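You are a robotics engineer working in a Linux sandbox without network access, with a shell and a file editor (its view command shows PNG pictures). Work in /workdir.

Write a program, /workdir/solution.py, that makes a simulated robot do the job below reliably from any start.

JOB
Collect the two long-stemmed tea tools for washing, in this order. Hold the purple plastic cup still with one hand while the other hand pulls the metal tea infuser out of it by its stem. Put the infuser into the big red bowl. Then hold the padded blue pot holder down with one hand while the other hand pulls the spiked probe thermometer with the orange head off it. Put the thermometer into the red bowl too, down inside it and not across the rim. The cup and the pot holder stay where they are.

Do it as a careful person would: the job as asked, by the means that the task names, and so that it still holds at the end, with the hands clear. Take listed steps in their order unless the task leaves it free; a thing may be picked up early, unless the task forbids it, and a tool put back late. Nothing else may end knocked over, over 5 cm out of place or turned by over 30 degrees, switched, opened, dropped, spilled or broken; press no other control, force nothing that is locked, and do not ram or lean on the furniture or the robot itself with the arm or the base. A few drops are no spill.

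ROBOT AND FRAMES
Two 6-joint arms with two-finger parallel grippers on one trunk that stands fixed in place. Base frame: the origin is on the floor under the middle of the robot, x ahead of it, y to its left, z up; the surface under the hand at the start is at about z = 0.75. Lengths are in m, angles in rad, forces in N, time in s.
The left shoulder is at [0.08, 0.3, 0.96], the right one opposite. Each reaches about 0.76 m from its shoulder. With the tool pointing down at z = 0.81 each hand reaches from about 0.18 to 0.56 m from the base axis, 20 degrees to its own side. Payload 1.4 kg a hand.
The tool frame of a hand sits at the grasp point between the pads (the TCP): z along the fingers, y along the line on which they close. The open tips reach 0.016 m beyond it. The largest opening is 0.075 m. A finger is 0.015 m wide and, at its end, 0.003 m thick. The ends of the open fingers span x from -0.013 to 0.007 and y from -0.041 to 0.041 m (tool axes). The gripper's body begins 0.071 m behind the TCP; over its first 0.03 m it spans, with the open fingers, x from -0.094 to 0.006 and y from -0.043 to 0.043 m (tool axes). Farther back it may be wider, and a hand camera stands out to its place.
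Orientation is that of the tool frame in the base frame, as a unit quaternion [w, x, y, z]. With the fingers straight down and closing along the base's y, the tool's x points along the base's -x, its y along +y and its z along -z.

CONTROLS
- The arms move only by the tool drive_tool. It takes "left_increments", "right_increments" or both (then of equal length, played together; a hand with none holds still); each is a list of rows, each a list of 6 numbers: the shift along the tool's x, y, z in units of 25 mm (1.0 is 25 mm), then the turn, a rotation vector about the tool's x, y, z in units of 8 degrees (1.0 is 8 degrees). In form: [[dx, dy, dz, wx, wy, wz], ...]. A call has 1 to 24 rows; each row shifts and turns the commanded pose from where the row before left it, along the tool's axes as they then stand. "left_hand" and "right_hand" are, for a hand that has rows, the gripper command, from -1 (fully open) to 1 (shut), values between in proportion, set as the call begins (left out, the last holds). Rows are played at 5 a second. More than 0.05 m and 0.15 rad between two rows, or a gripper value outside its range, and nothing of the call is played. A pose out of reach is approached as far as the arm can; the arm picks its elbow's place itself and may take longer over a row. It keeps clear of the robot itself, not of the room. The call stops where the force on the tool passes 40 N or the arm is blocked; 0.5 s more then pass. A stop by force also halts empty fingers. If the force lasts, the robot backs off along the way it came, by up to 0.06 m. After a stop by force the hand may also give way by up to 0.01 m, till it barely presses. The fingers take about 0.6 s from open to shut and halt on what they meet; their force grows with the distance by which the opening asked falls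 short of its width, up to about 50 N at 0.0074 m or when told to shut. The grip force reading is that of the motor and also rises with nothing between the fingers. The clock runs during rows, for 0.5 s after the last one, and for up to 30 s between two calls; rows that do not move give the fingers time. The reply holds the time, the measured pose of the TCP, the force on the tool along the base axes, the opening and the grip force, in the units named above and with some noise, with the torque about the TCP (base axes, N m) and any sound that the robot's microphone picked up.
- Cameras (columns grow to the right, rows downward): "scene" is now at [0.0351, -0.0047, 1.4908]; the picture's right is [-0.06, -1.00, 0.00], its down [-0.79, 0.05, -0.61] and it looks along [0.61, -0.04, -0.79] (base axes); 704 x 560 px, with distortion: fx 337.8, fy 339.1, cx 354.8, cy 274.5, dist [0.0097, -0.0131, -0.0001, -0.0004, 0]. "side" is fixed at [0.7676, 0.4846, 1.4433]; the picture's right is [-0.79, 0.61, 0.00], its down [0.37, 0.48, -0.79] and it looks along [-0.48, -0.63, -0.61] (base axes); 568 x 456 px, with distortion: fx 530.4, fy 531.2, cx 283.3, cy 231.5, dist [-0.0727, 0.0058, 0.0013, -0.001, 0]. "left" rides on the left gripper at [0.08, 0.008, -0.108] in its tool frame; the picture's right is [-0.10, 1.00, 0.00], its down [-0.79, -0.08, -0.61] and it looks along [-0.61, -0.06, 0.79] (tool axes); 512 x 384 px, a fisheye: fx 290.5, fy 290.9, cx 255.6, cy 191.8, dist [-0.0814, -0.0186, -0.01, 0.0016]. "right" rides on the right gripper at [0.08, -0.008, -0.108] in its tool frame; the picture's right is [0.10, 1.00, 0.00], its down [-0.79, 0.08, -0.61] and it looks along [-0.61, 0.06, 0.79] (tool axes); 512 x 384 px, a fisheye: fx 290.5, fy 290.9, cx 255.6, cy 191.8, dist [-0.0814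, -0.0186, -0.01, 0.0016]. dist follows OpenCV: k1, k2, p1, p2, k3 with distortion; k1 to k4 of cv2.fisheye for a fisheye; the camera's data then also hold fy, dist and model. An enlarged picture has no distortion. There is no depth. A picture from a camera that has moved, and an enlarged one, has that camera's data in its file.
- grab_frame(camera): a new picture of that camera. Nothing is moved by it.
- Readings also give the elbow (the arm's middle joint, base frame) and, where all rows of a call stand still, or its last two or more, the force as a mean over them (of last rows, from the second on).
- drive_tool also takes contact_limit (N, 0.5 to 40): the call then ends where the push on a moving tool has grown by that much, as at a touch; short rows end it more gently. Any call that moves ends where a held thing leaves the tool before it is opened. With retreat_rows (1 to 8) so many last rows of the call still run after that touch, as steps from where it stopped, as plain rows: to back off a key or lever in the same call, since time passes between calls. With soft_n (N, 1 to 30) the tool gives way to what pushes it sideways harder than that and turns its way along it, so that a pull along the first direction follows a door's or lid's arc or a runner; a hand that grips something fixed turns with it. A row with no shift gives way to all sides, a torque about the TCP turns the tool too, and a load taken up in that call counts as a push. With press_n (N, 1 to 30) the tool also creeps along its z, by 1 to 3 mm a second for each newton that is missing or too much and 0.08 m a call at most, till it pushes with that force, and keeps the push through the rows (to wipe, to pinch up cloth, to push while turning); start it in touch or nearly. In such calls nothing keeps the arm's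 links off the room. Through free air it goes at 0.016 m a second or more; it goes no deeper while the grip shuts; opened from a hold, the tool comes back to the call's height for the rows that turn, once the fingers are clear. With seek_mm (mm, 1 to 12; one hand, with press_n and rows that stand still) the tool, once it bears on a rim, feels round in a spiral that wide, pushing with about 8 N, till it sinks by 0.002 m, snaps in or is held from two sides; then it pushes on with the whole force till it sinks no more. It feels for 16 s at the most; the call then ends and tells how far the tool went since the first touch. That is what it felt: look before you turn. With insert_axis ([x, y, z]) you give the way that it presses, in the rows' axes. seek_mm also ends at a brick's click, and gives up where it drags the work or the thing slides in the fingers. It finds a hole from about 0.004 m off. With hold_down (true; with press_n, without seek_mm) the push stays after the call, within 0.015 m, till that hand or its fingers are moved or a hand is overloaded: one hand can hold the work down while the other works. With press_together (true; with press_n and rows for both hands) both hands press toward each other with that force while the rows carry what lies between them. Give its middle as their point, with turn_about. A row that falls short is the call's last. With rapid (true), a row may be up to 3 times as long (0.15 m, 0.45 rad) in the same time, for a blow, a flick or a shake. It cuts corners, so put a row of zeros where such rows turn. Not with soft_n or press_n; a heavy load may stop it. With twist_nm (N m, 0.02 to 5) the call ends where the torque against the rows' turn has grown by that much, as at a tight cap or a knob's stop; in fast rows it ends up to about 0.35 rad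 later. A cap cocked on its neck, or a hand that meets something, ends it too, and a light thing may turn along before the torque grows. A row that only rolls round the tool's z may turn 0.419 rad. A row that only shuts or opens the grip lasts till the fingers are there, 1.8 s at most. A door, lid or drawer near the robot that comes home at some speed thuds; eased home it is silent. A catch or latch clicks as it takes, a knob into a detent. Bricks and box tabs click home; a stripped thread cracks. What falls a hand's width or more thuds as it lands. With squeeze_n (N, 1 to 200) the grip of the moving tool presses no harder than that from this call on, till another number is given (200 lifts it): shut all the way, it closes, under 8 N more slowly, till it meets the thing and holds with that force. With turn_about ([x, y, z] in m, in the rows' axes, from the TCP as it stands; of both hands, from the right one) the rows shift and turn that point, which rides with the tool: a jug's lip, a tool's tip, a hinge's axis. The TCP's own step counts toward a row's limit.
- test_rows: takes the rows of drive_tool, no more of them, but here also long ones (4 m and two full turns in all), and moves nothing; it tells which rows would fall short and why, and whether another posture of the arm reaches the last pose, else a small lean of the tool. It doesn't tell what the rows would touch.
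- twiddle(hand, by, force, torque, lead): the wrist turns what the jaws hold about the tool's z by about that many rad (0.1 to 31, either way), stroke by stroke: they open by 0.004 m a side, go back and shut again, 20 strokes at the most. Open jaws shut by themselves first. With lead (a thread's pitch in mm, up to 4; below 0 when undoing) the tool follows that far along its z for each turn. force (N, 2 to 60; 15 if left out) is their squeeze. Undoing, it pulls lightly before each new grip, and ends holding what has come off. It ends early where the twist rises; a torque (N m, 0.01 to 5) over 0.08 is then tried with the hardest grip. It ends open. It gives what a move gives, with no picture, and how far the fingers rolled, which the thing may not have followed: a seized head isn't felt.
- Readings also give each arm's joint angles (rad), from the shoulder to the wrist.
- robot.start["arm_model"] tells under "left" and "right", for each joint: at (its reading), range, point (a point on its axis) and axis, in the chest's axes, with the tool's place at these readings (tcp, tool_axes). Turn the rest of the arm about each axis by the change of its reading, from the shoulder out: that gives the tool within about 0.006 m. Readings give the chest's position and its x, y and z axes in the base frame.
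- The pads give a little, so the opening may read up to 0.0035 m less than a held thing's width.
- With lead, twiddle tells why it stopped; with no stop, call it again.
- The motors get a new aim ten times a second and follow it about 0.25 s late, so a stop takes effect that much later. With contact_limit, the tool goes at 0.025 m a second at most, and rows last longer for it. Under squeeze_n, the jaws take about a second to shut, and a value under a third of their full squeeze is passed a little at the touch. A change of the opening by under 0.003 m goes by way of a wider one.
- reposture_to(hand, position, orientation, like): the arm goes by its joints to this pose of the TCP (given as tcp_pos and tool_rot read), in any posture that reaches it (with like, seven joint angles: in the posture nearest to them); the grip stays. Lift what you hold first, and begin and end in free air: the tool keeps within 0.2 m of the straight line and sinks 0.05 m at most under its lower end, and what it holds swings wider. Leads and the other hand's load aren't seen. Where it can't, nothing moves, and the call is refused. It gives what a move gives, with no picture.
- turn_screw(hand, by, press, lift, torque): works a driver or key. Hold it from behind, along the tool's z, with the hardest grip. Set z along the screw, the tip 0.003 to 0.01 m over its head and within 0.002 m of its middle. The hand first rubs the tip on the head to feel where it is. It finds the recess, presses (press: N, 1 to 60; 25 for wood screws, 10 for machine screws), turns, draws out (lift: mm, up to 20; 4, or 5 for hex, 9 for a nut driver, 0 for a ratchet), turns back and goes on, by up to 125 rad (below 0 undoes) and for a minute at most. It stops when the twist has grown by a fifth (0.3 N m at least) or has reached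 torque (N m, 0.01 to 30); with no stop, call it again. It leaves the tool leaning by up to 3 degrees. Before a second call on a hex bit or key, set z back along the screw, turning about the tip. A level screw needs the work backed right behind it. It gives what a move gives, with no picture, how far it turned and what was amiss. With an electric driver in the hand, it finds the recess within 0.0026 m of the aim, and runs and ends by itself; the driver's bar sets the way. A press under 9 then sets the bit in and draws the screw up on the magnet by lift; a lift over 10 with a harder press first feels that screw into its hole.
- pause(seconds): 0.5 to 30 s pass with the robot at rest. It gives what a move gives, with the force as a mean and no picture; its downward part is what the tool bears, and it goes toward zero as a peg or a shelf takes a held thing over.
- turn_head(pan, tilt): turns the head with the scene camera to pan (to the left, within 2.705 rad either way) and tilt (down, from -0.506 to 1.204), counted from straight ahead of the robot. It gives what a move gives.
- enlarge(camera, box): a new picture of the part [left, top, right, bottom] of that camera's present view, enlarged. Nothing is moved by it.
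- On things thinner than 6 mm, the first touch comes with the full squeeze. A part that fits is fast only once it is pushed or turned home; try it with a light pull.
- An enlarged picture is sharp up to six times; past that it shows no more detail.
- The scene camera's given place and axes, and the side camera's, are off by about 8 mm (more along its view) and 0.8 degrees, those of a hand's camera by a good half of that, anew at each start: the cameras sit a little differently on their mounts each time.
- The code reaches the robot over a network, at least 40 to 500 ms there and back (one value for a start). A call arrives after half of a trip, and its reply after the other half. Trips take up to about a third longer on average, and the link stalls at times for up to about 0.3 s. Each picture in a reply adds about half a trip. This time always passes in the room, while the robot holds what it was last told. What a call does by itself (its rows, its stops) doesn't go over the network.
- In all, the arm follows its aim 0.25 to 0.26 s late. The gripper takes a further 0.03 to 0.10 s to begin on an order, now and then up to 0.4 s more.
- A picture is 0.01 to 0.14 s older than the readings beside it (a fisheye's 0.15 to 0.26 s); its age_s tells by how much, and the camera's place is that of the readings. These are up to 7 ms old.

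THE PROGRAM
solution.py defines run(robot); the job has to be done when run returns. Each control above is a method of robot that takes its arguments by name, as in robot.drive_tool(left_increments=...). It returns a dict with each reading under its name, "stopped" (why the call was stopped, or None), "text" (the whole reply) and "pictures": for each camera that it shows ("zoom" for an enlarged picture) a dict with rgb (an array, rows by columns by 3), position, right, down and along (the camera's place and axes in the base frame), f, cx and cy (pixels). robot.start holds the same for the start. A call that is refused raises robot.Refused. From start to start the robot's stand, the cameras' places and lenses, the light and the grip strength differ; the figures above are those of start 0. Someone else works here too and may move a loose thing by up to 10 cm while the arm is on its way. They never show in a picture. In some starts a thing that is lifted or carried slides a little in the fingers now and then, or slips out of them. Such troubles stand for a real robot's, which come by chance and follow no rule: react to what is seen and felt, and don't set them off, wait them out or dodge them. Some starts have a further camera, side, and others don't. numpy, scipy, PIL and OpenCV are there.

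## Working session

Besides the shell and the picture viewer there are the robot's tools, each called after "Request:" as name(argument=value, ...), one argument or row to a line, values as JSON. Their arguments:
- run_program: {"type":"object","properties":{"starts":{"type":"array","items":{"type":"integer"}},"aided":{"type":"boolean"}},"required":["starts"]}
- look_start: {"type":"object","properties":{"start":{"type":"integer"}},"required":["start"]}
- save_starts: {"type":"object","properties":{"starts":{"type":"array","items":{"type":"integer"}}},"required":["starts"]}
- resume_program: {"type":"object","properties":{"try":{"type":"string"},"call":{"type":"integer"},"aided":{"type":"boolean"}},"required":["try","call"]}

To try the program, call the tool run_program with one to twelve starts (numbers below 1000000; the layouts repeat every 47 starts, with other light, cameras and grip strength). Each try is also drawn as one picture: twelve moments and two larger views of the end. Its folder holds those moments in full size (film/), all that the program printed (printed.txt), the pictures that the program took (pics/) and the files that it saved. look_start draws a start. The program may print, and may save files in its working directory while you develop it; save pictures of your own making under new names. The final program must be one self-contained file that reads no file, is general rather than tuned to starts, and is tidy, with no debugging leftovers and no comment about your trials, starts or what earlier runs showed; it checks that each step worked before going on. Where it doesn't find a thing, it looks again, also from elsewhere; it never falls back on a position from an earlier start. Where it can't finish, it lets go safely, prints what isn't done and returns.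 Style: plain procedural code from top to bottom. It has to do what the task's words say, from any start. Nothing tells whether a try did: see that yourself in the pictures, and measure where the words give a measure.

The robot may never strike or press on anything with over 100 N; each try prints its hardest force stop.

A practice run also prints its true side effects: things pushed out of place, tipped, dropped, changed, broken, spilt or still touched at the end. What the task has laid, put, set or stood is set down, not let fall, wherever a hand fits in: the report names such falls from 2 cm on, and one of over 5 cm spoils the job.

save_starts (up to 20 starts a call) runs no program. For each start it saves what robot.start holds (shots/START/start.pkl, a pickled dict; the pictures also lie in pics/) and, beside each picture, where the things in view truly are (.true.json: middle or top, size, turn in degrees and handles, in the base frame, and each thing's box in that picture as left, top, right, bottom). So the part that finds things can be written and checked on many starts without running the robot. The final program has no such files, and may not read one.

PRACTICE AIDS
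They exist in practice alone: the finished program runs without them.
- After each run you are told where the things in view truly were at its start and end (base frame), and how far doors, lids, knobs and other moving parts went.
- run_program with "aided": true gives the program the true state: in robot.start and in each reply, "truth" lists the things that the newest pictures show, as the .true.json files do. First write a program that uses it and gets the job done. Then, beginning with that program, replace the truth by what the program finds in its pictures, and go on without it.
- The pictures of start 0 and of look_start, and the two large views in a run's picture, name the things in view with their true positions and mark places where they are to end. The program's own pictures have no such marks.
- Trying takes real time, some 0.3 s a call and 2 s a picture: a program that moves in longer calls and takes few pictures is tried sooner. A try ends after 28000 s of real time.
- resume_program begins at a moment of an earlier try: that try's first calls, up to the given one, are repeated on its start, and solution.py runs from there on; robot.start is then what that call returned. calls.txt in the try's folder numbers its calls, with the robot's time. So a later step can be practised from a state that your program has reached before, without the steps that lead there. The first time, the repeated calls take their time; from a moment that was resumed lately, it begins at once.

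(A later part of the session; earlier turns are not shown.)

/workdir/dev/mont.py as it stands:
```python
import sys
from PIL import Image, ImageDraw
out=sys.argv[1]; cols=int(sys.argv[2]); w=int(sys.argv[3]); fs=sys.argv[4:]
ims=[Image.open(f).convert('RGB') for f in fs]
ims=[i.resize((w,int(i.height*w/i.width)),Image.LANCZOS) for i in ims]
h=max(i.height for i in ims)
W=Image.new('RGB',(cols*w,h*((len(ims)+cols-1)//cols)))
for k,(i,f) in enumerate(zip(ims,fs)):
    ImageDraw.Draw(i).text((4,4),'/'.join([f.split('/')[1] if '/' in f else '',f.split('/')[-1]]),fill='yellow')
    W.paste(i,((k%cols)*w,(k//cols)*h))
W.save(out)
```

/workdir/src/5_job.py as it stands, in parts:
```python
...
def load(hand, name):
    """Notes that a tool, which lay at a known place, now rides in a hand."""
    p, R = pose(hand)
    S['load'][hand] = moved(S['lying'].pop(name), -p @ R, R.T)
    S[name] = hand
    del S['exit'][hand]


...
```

```bash
cd /workdir && cat runs/009_start2/calls.txt; ls runs/009_start2/pics; python3 dev/mont.py dev/m.png 3 512 runs/009_start2/pics/*left.png; python3 - <<'EOF'
import pickle,glob
for run in ['008_start0','008_start1','008_start2','007_start0','007_start1']:
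    st,log=pickle.load(open(f'runs/{run}/log.pkl','rb'))[:2]
    print(run)
    for i,(n,k,r) in enumerate(log,1):
        for key in r:
            if 'allow' in key: 
                h=key.split()[0];print(i,h,r[key],r[h+'_joint angles'],r.get(h+'_mean force'),r[h+'_ft_force'])
EOF
```

```text
1 3.8 s drive_tool
2 6.5 s drive_tool
3 7.6 s turn_head
4 7.8 s grab_frame
5 8.0 s enlarge
6 18.4 s drive_tool
7 22.5 s drive_tool
8 22.6 s grab_frame
9 22.8 s grab_frame
10 23.0 s grab_frame
11 24.2 s pause
12 24.3 s grab_frame
13 25.5 s pause
14 25.6 s grab_frame
15 26.7 s pause
16 26.8 s grab_frame
17 28.0 s pause
011_left.json
011_left.png
012_left.json
012_left.png
013_left.json
013_left.png
016_left.json
016_left.png
018_left.json
018_left.png
020_left.json
020_left.png
008_start0
1 left [1.92, -2.443] [-0.246, -0.01, 0.0, 1.745, 1.152, 1.513, -0.236] [3.37, 0.19, 2.09] [2.9, -0.7, 2.0]
2 right [2.443, -1.92] [-0.25, -0.007, 0.0, 1.745, 1.15, 1.51, -0.237] [3.9, -0.31, 2.46] [3.5, -0.1, 2.0]
6 left [1.92, -2.443] [-0.248, -0.01, 0.0, 1.747, 1.152, 1.511, -0.236] [2.63, 0.34, 1.44] [2.1, 0.3, 1.3]
7 left [0.873, 0.0] [0.11, 1.155, 0.0, 0.44, 1.15, 0.756, -1.154] [-11.09, 0.48, -0.99] [-9.8, 0.9, -0.1]
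9 left [0.873, -0.524] [0.098, 1.166, 0.0, 0.813, 0.73, 0.469, -1.189] [13.61, 0.51, -1.99] [14.8, 0.7, -2.0]
11 left [1.92, -2.443] [-0.244, -0.019, 0.0, 1.768, 1.147, 1.501, -0.26] [3.99, 0.44, 1.74] [2.9, 0.3, 1.9]
15 left [1.92, -2.443] [-0.244, -0.019, 0.0, 1.77, 1.147, 1.501, -0.258] [2.87, 0.34, 1.1] [2.4, 0.4, 1.5]
16 left [0.873, 0.0] [0.131, 1.15, 0.0, 0.504, 1.127, 0.766, -1.171] [-6.04, 0.56, -0.81] [3.6, 0.0, -1.0]
18 left [0.698, -0.175] [0.094, 1.281, 0.0, 0.585, 0.967, 0.461, -1.292] [-7.78, -0.39, 1.38] [-7.2, -0.6, 1.6]
20 right [2.443, -1.92] [-0.251, -0.01, 0.0, 1.749, 1.148, 1.51, -0.243] [2.56, -0.26, 1.35] [2.3, -0.3, 1.6]
21 right [2.094, -2.094] [0.56, 0.209, 0.0, 1.63, 0.609, 1.55, -0.021] [-4.29, -3.13, -1.89] [-3.3, -2.1, -1.4]
23 right [0.524, -1.222] [0.283, 0.956, 0.0, 0.768, 0.742, 0.705, -0.824] [-10.33, -1.5, -2.06] [-9.1, -0.2, -1.3]
25 right [2.443, -1.571] [0.358, 1.068, 0.0, 0.99, -0.08, 0.55, -0.424] [1.64, 0.14, 1.8] [1.5, 0.1, 1.8]
27 left [1.92, -2.443] [-0.251, -0.021, 0.0, 1.77, 1.098, 1.491, -0.23] [4.2, 0.31, 2.31] [3.7, 0.5, 1.8]
28 right [2.443, -1.745] [-0.243, 0.014, 0.0, 1.728, 1.152, 1.524, -0.3] None [6.2, 0.0, 2.9]
29 right [2.443, -1.745] [-0.246, 0.014, 0.0, 1.731, 1.152, 1.524, -0.3] [3.45, -0.46, 0.93] [2.3, -0.6, 1.1]
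33 left [1.92, -2.443] [-0.253, -0.021, 0.0, 1.772, 1.098, 1.491, -0.23] [2.59, 0.27, 0.86] [2.5, -0.2, 0.7]
34 left [0.698, 0.0] [0.093, 1.133, 0.0, 0.457, 1.143, 0.728, -1.323] [-10.57, -0.16, -1.8] [-10.7, 1.0, -1.6]
36 left [0.698, 0.0] [0.087, 1.346, 0.0, 0.419, 1.045, 0.449, -1.358] [-3.5, -0.31, 0.07] [-8.6, -0.3, 1.1]
38 right [2.443, -1.745] [-0.246, 0.012, 0.0, 1.733, 1.152, 1.524, -0.3] [2.55, -0.3, 0.99] [3.0, -0.8, 1.4]
39 right [2.094, -1.92] [0.56, 0.218, 0.0, 1.634, 0.593, 1.562, -0.082] [-2.9, -2.24, -1.08] [-2.7, -1.8, -0.8]
41 right [0.0, -1.047] [0.272, 1.147, 0.0, 0.41, 1.005, 0.663, -0.927] [0.78, 0.49, 0.15] [2.0, 0.3, 0.1]
43 right [2.443, -1.571] [0.356, 1.066, 0.0, 1.009, -0.096, 0.543, -0.424] [3.32, 0.72, 1.23] [2.0, 0.5, 1.0]
45 left [1.92, -2.443] [-0.253, -0.052, 0.0, 1.777, 1.056, 1.485, -0.22] [3.43, 0.5, 2.37] [2.1, 0.4, 1.9]
46 right [2.443, -1.745] [-0.25, 0.009, 0.0, 1.744, 1.133, 1.501, -0.316] None [4.1, -1.0, 1.2]
47 right [2.443, -1.745] [-0.25, 0.009, 0.0, 1.744, 1.133, 1.501, -0.316] [3.06, -0.21, 1.25] [3.2, 0.4, 1.7]
51 right [2.443, -1.745] [-0.25, 0.009, 0.0, 1.745, 1.138, 1.506, -0.316] [1.49, 0.03, 0.17] [1.3, -0.2, 0.8]
008_start1
1 left [1.92, -2.443] [-0.244, -0.01, 0.0, 1.74, 1.157, 1.511, -0.236] [3.92, 0.26, 2.32] [3.3, -0.6, 1.9]
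2 right [2.443, -1.92] [-0.241, -0.007, 0.0, 1.749, 1.148, 1.513, -0.234] [4.24, -0.25, 2.26] [2.2, -0.3, 1.6]
6 left [1.92, -2.443] [-0.244, -0.012, 0.0, 1.742, 1.157, 1.511, -0.236] [2.85, 0.28, 1.53] [2.3, -0.3, 1.4]
7 left [0.873, 0.0] [-0.084, 1.232, 0.0, 0.347, 1.194, 0.75, -1.189] [-4.77, -0.38, 0.0] [-4.0, -0.6, 1.1]
9 left [0.698, 0.0] [-0.07, 1.438, 0.0, 0.405, 1.047, 0.525, -1.271] [-7.21, -0.84, 1.46] [-5.4, 0.3, 2.0]
11 right [2.443, -1.92] [-0.241, -0.009, 0.0, 1.749, 1.148, 1.513, -0.234] [1.29, 0.25, -0.1] [1.0, 0.6, 0.7]
12 right [2.094, -2.094] [0.639, 0.632, 0.0, 1.031, 0.784, 1.55, -0.026] [-7.32, -5.78, -3.37] [-5.7, -4.3, -2.9]
14 right [0.0, -1.571] [0.48, 1.148, 0.0, 0.478, 0.504, 1.009, -0.346] [-11.76, -5.6, -2.21] [-10.5, -4.5, -2.7]
16 right [0.175, -1.92] [0.513, 1.337, 0.0, 0.565, -0.291, 0.955, -0.08] [0.95, 0.76, 2.36] [2.1, 2.0, 2.7]
18 right [0.175, -1.92] [0.517, 1.461, 0.0, 0.562, -0.387, 0.946, -0.075] [-11.8, -6.86, 3.31] [-8.6, -5.9, 2.0]
20 right [0.349, -1.92] [0.525, 1.461, 0.0, 0.597, -0.415, 0.948, -0.089] [11.24, 5.94, -3.37] [8.6, 5.8, -3.7]
21 right [0.349, -1.92] [0.525, 1.443, 0.0, 0.614, -0.438, 0.949, -0.089] [7.56, 3.96, -3.49] [7.1, 3.5, -3.1]
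22 right [0.349, -1.92] [0.525, 1.443, 0.0, 0.614, -0.438, 0.949, -0.091] [6.87, 3.39, -2.45] [6.7, 3.9, -3.6]
23 left [0.873, -0.175] [-0.017, 1.363, 0.0, 0.611, 0.78, 0.511, -1.126] [-0.82, 0.53, -1.21] [1.0, 0.4, -1.0]
24 left [0.873, -0.175] [-0.021, 1.346, 0.0, 0.583, 0.778, 0.51, -1.124] [0.27, -0.16, -0.82] [-3.2, 0.0, -0.2]
26 left [1.047, 0.0] [0.031, 1.384, 0.0, 0.506, 0.738, 0.525, -1.042] [-0.38, 0.75, 0.73] [-0.9, 0.2, 0.4]
27 left [1.047, 0.0] [0.028, 1.408, 0.0, 0.51, 0.754, 0.536, -1.031] [2.49, 0.26, -0.23] [5.1, 1.2, -0.7]
28 left [0.873, 0.0] [0.031, 1.391, 0.0, 0.482, 0.768, 0.536, -1.04] [-4.5, -0.25, -0.64] [-3.5, -1.4, -0.3]
29 left [0.873, 0.0] [0.031, 1.375, 0.0, 0.499, 0.754, 0.536, -1.038] [3.73, 0.78, -0.1] [4.4, 0.3, -0.3]
31 right [0.175, -1.92] [0.524, 1.484, 0.0, 0.541, -0.405, 0.958, -0.086] [-9.62, -5.6, 2.8] [-9.1, -5.3, 3.0]
32 right [0.175, -1.92] [0.522, 1.496, 0.0, 0.517, -0.403, 0.96, -0.084] [-1.22, -0.47, 0.97] [5.1, 2.6, 0.1]
34 right [0.0, -1.92] [0.525, 1.319, 0.0, 0.396, -0.101, 0.969, -0.086] [-3.21, -2.31, -1.36] [-2.2, -2.8, -0.4]
35 right [0.0, -1.92] [0.522, 1.361, 0.0, 0.391, -0.117, 0.967, -0.082] [4.99, 3.06, -0.66] [5.1, 4.2, -0.5]
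36 right [0.0, -1.92] [0.525, 1.339, 0.0, 0.429, -0.136, 0.962, -0.084] [9.4, 5.14, -2.0] [8.0, 4.7, -1.2]
37 left [0.873, 0.0] [0.033, 1.374, 0.0, 0.501, 0.752, 0.534, -1.038] [1.57, 0.08, -0.15] [1.9, 0.5, 0.0]
38 left [0.698, 0.0] [-0.063, 1.349, 0.0, 0.517, 0.929, 0.503, -1.208] [-5.24, -1.83, -0.44] [-2.2, -0.6, -0.4]
39 left [1.745, -2.443] [-0.239, 0.003, 0.0, 1.747, 1.129, 1.504, -0.267] [3.79, 0.11, 2.23] [3.3, -0.7, 2.4]
43 right [2.094, -1.92] [0.534, 1.035, 0.0, 0.319, 0.785, 1.307, -0.054] None [1.1, 0.9, -1.2]
47 right [2.094, -1.92] [0.522, 0.843, 0.0, 0.621, 0.637, 1.3, -0.044] [-1.18, -0.59, -0.05] [0.1, 0.1, 0.4]
51 right [2.094, -1.92] [0.522, 0.843, 0.0, 0.623, 0.637, 1.3, -0.047] [2.51, 1.49, 2.32] [2.1, 1.0, 2.0]
008_start2
1 left [1.92, -2.443] [-0.244, -0.007, 0.0, 1.745, 1.15, 1.508, -0.236] [3.43, 0.67, 1.98] [2.9, 0.5, 2.5]
2 right [2.443, -1.92] [-0.244, -0.005, 0.0, 1.74, 1.152, 1.511, -0.237] [4.03, -0.43, 2.74] [2.9, 0.7, 1.5]
6 left [1.92, -2.443] [-0.244, -0.009, 0.0, 1.747, 1.15, 1.508, -0.236] [2.16, 0.44, 1.39] [3.0, 1.0, 1.1]
7 left [0.873, 0.0] [-0.059, 1.169, 0.0, 0.412, 1.141, 0.745, -1.189] [-7.49, -0.63, -0.37] [-11.5, -1.7, -0.6]
9 left [1.745, -2.443] [-0.225, -0.028, 0.0, 1.669, 1.059, 1.482, -0.278] [4.79, 1.4, 3.88] [5.2, 1.9, 3.4]
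13 left [1.745, -2.443] [-0.225, -0.03, 0.0, 1.679, 1.044, 1.482, -0.278] [5.56, 1.12, 3.32] [4.9, 1.7, 3.1]
14 left [0.524, 0.0] [-0.058, 1.091, 0.0, 0.387, 1.15, 0.7, -1.461] [-5.16, -0.69, -0.38] [-9.5, -0.9, -2.4]
16 left [0.524, 0.0] [-0.059, 1.107, 0.0, 0.501, 1.161, 0.703, -1.463] None [-13.6, -2.3, -6.5]
17 left [1.745, -2.443] [-0.257, -0.161, 0.0, 1.728, 0.983, 1.492, -0.274] [3.95, 1.06, 4.12] [3.4, 0.4, 4.3]
21 left [1.745, -2.443] [-0.257, -0.162, 0.0, 1.737, 0.984, 1.491, -0.274] [2.89, 0.67, 3.29] [1.6, 0.7, 3.3]
22 left [0.524, 0.0] [-0.084, 1.0, 0.0, 0.464, 1.124, 0.73, -1.491] [-10.78, -1.45, -2.65] [-11.3, -1.3, -3.6]
24 left [0.524, 0.0] [-0.089, 1.182, 0.0, 0.517, 1.157, 0.62, -1.52] None [-9.2, -1.7, -6.0]
25 left [1.745, -2.443] [-0.255, -0.183, 0.0, 1.751, 0.979, 1.496, -0.286] [3.39, 0.85, 4.04] [3.5, -0.1, 3.5]
29 right [2.443, -1.92] [-0.246, -0.007, 0.0, 1.744, 1.15, 1.511, -0.237] [0.21, 0.37, 0.1] [0.1, -0.4, -0.5]
007_start0
1 left [1.92, -2.443] [-0.244, -0.009, 0.0, 1.742, 1.154, 1.513, -0.239] None [5.4, -0.8, 3.4]
2 right [2.443, -1.92] [-0.25, -0.012, 0.0, 1.751, 1.147, 1.508, -0.241] None [4.8, -1.2, 2.4]
6 left [1.92, -2.443] [-0.246, -0.009, 0.0, 1.744, 1.154, 1.513, -0.241] [2.87, -0.25, 1.45] [2.9, -1.0, 1.5]
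7 left [0.524, 0.0] [0.099, 1.119, 0.0, 0.393, 1.381, 0.827, -1.426] None [-10.9, 0.3, -1.8]
9 left [0.873, -0.524] [0.126, 1.187, 0.0, 0.819, 0.805, 0.435, -1.208] None [9.2, 0.6, 0.2]
12 left [0.524, 0.0] [0.098, 1.019, 0.0, 0.436, 1.401, 0.794, -1.524] None [-9.6, -1.1, -4.3]
14 left [0.698, -0.349] [0.119, 1.236, 0.0, 0.726, 0.956, 0.454, -1.339] None [-8.0, 0.7, 1.3]
17 left [0.524, 0.0] [0.098, 1.054, 0.0, 0.482, 1.422, 0.801, -1.491] None [11.2, -1.7, 1.1]
19 left [0.698, -0.524] [0.134, 1.143, 0.0, 0.838, 0.784, 0.518, -1.237] None [2.2, 0.6, 3.1]
21 left [0.698, -0.175] [0.161, 1.297, 0.0, 0.648, 0.869, 0.48, -1.278] None [-12.8, 1.2, 1.0]
24 left [0.524, 0.0] [0.098, 1.052, 0.0, 0.483, 1.424, 0.796, -1.485] None [8.1, -1.0, 1.4]
26 left [0.698, -0.524] [0.127, 1.148, 0.0, 0.869, 0.763, 0.504, -1.225] None [-7.6, 0.5, 1.2]
28 left [0.698, 0.0] [0.161, 1.337, 0.0, 0.569, 0.927, 0.478, -1.281] None [10.5, 0.1, -1.4]
31 left [0.524, 0.0] [0.103, 1.138, 0.0, 0.328, 1.384, 0.803, -1.478] None [2.7, -1.2, -3.3]
33 left [0.698, -3.316] [0.126, 1.101, 0.0, 1.04, 0.791, 0.483, -1.223] None [12.2, 2.1, -1.8]
007_start1
1 left [1.92, -2.443] [-0.243, -0.007, 0.0, 1.735, 1.162, 1.515, -0.236] None [3.0, -0.8, 1.9]
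2 right [2.443, -1.92] [-0.239, -0.007, 0.0, 1.745, 1.15, 1.513, -0.236] None [6.0, -2.1, 2.7]
6 left [1.92, -2.443] [-0.243, -0.009, 0.0, 1.737, 1.162, 1.515, -0.236] [2.98, -0.2, 1.72] [3.6, 0.1, 1.9]
7 left [0.524, 0.0] [-0.094, 1.134, 0.0, 0.382, 1.492, 0.819, -1.431] None [-2.5, 0.3, 1.7]
9 left [0.873, 0.0] [-0.045, 1.408, 0.0, 0.48, 0.932, 0.461, -1.201] None [-5.0, 0.1, 1.7]
11 left [0.873, -0.175] [-0.024, 1.358, 0.0, 0.552, 0.764, 0.429, -1.105] None [2.1, 0.1, -1.2]
13 left [1.047, -0.175] [0.023, 1.335, 0.0, 0.6, 0.642, 0.449, -1.004] None [9.3, 0.9, -1.7]
14 left [1.047, -0.175] [0.017, 1.349, 0.0, 0.604, 0.639, 0.454, -1.009] None [-7.8, -1.1, 2.0]
15 left [1.047, -0.175] [0.017, 1.353, 0.0, 0.602, 0.637, 0.457, -1.007] [-3.4, -0.3, 1.26] [-2.7, -0.1, 1.4]
17 right [2.443, -1.92] [-0.243, -0.01, 0.0, 1.751, 1.148, 1.508, -0.236] [1.66, 0.39, 0.32] [1.8, -0.1, 0.4]
18 right [1.92, -2.269] [0.733, 0.641, 0.0, 1.08, 0.737, 1.717, 0.175] None [-8.7, -8.4, -4.4]
20 right [1.92, -2.094] [0.707, 0.883, 0.0, 1.011, 0.18, 1.737, 0.108] None [-5.5, -3.9, -0.2]
22 right [1.92, -2.094] [0.684, 1.237, 0.0, 0.74, -0.302, 1.737, 0.024] None [2.4, 1.4, 2.7]
24 right [1.92, -2.094] [0.686, 1.276, 0.0, 0.785, -0.503, 1.733, 0.038] None [-5.2, -5.5, 8.6]
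26 right [1.92, -2.094] [0.689, 1.395, 0.0, 0.661, -0.325, 1.74, 0.016] None [-1.6, -2.4, 6.6]
27 right [1.92, -2.094] [0.689, 1.422, 0.0, 0.6, -0.284, 1.738, 0.016] None [-8.5, -7.2, 7.5]
28 right [1.92, -2.094] [0.689, 1.435, 0.0, 0.552, -0.229, 1.742, 0.024] None [-2.1, -2.3, 3.3]
29 right [1.92, -2.094] [0.691, 1.435, 0.0, 0.565, -0.253, 1.744, 0.035] [-3.43, -3.59, 2.76] [-4.8, -4.9, 1.8]
31 right [0.349, -0.175] [0.691, 1.47, 0.0, 0.232, 0.169, 1.738, 0.038] None [-0.5, -0.1, -5.3]
32 right [0.349, -0.175] [0.693, 1.449, 0.0, 0.23, 0.147, 1.738, 0.038] [0.0, 0.19, -3.11] [0.1, -0.6, -3.2]
34 left [1.047, -0.175] [0.016, 1.356, 0.0, 0.595, 0.648, 0.452, -1.009] [-8.19, -0.68, 0.96] [-7.9, -0.3, 1.2]
35 left [0.873, -0.175] [-0.065, 1.342, 0.0, 0.578, 0.841, 0.428, -1.18] None [-1.1, -1.2, 0.3]
36 left [1.745, -2.443] [-0.248, -0.003, 0.0, 1.733, 1.14, 1.497, -0.269] None [4.5, 0.2, 1.8]
37 right [0.0, -0.524] [0.63, 1.033, 0.0, 0.475, 1.447, 1.417, -1.415] None [9.3, 6.5, 0.6]
38 right [0.0, -0.524] [0.628, 1.072, 0.0, 0.44, 1.433, 1.414, -1.428] None [-8.6, -5.1, -2.4]
41 right [0.0, -0.524] [0.632, 1.086, 0.0, 0.426, 1.433, 1.422, -1.428] None [0.2, -1.0, -3.2]
43 right [0.524, -0.524] [0.627, 0.995, 0.0, 0.785, 1.342, 1.417, -1.445] None [-2.5, -0.1, -2.1]
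45 right [0.698, -0.524] [0.628, 1.004, 0.0, 0.904, 1.131, 1.415, -1.445] None [-0.7, -1.0, 0.9]
46 right [0.873, -0.524] [0.627, 1.011, 0.0, 0.929, 1.107, 1.419, -1.445] None [2.2, 2.2, 0.7]
48 right [0.873, -0.524] [0.625, 1.011, 0.0, 0.93, 1.105, 1.417, -1.443] [-3.06, -1.87, 0.92] [-2.6, -1.8, 0.1]
50 right [0.349, -0.524] [0.625, 0.993, 0.0, 0.686, 1.36, 1.419, -1.443] None [-5.0, -2.3, -0.6]
52 right [2.443, -1.92] [-0.248, -0.037, 0.0, 1.763, 1.115, 1.497, -0.243] None [4.0, -0.2, 1.0]
54 right [2.443, -1.92] [-0.248, -0.038, 0.0, 1.766, 1.114, 1.504, -0.239] [2.92, -0.83, 1.72] [2.5, -0.7, 1.8]
55 right [1.222, -0.524] [0.956, 1.03, 0.0, 0.74, 0.932, 2.215, 0.857] None [-5.7, -11.2, -2.3]
56 right [1.047, -0.175] [1.117, 1.162, 0.0, 0.66, 0.864, 2.309, 0.995] None [-5.5, -15.3, -0.3]
59 right [1.047, -0.524] [1.112, 1.23, 0.0, 0.782, 0.658, 2.307, 0.991] None [1.1, 4.8, 0.6]
60 right [1.047, -0.524] [1.112, 1.248, 0.0, 0.785, 0.581, 2.32, 0.991] [-2.95, -4.94, 3.77] [-4.6, -5.7, 4.5]
61 left [1.745, -2.443] [-0.251, -0.007, 0.0, 1.738, 1.14, 1.497, -0.269] [2.0, -0.01, 0.61] [2.3, 0.2, 0.8]
62 left [0.524, -3.665] [0.188, 0.649, 0.0, 1.389, 1.07, 1.478, -1.421] None [-7.7, 1.4, -1.1]
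64 left [0.524, -3.491] [0.241, 0.716, 0.0, 1.466, 0.897, 1.504, -1.372] None [-3.6, 1.7, 4.2]
66 left [0.698, -3.491] [0.271, 0.813, 0.0, 1.497, 0.819, 1.501, -1.326] None [3.2, 0.1, 3.4]
68 left [0.698, -3.491] [0.271, 0.815, 0.0, 1.497, 0.81, 1.501, -1.33] [-1.36, 0.66, 4.2] [0.0, 0.4, 4.7]
70 left [0.524, -3.491] [0.209, 0.747, 0.0, 1.494, 0.923, 1.496, -1.384] None [3.3, -0.9, -4.2]
72 right [0.873, -0.524] [1.143, 1.216, 0.0, 0.805, 0.705, 2.335, 1.03] None [2.3, 5.4, -1.5]
73 right [2.269, -1.92] [-0.12, -0.08, 0.0, 1.609, 1.325, 1.564, -0.133] None [4.5, -0.1, 3.4]
74 right [2.443, -1.92] [-0.248, 0.003, 0.0, 1.723, 1.14, 1.489, -0.248] None [-0.9, 0.9, 1.3]
75 left [0.0, -1.222] [0.763, 1.072, 0.0, 0.447, 1.395, 1.745, 0.85] None [1.8, -0.5, 0.2]
77 left [2.967, -1.222] [0.757, 1.047, 0.0, 0.747, 1.108, 1.752, 0.848] None [-0.2, -0.4, 1.3]
80 left [0.175, -1.222] [0.738, 1.033, 0.0, 0.515, 1.316, 1.693, 0.74] None [-3.7, 3.5, -2.9]
82 left [2.793, -1.222] [0.735, 0.991, 0.0, 0.869, 1.009, 1.691, 0.737] None [0.4, -0.6, 0.9]
85 left [0.0, -1.222] [0.744, 1.1, 0.0, 0.412, 1.384, 1.721, 0.709] None [-4.4, 3.6, -1.6]
87 left [2.793, -1.222] [0.744, 1.007, 0.0, 0.845, 1.04, 1.717, 0.703] None [4.5, -5.0, 0.0]
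90 left [0.0, -1.222] [0.747, 1.052, 0.0, 0.506, 1.337, 1.737, 0.805] None [-4.3, 3.7, -1.8]
92 left [2.967, -1.222] [0.754, 1.028, 0.0, 0.754, 1.091, 1.737, 0.831] None [-0.1, 0.2, 1.7]
94 left [2.967, -1.222] [0.752, 1.033, 0.0, 0.88, 0.974, 1.738, 0.831] None [1.4, -2.2, 5.9]
95 left [2.967, -1.222] [0.754, 1.03, 0.0, 0.887, 0.963, 1.738, 0.829] None [2.5, -3.4, 8.5]
96 left [2.967, -1.222] [0.75, 1.031, 0.0, 0.887, 0.963, 1.738, 0.826] None [-2.7, 2.6, 8.7]
98 left [2.967, -1.222] [0.75, 1.075, 0.0, 0.895, 0.941, 1.738, 0.824] [-1.32, 0.59, 3.37] [-0.2, -0.4, 2.0]
100 left [0.524, -1.222] [0.752, 1.047, 0.0, 0.693, 1.176, 1.737, 0.82] None [-3.6, 3.7, -1.6]
102 left [1.92, -2.443] [-0.223, -0.002, 0.0, 1.73, 1.145, 1.504, -0.244] None [3.8, -0.4, 1.8]
```

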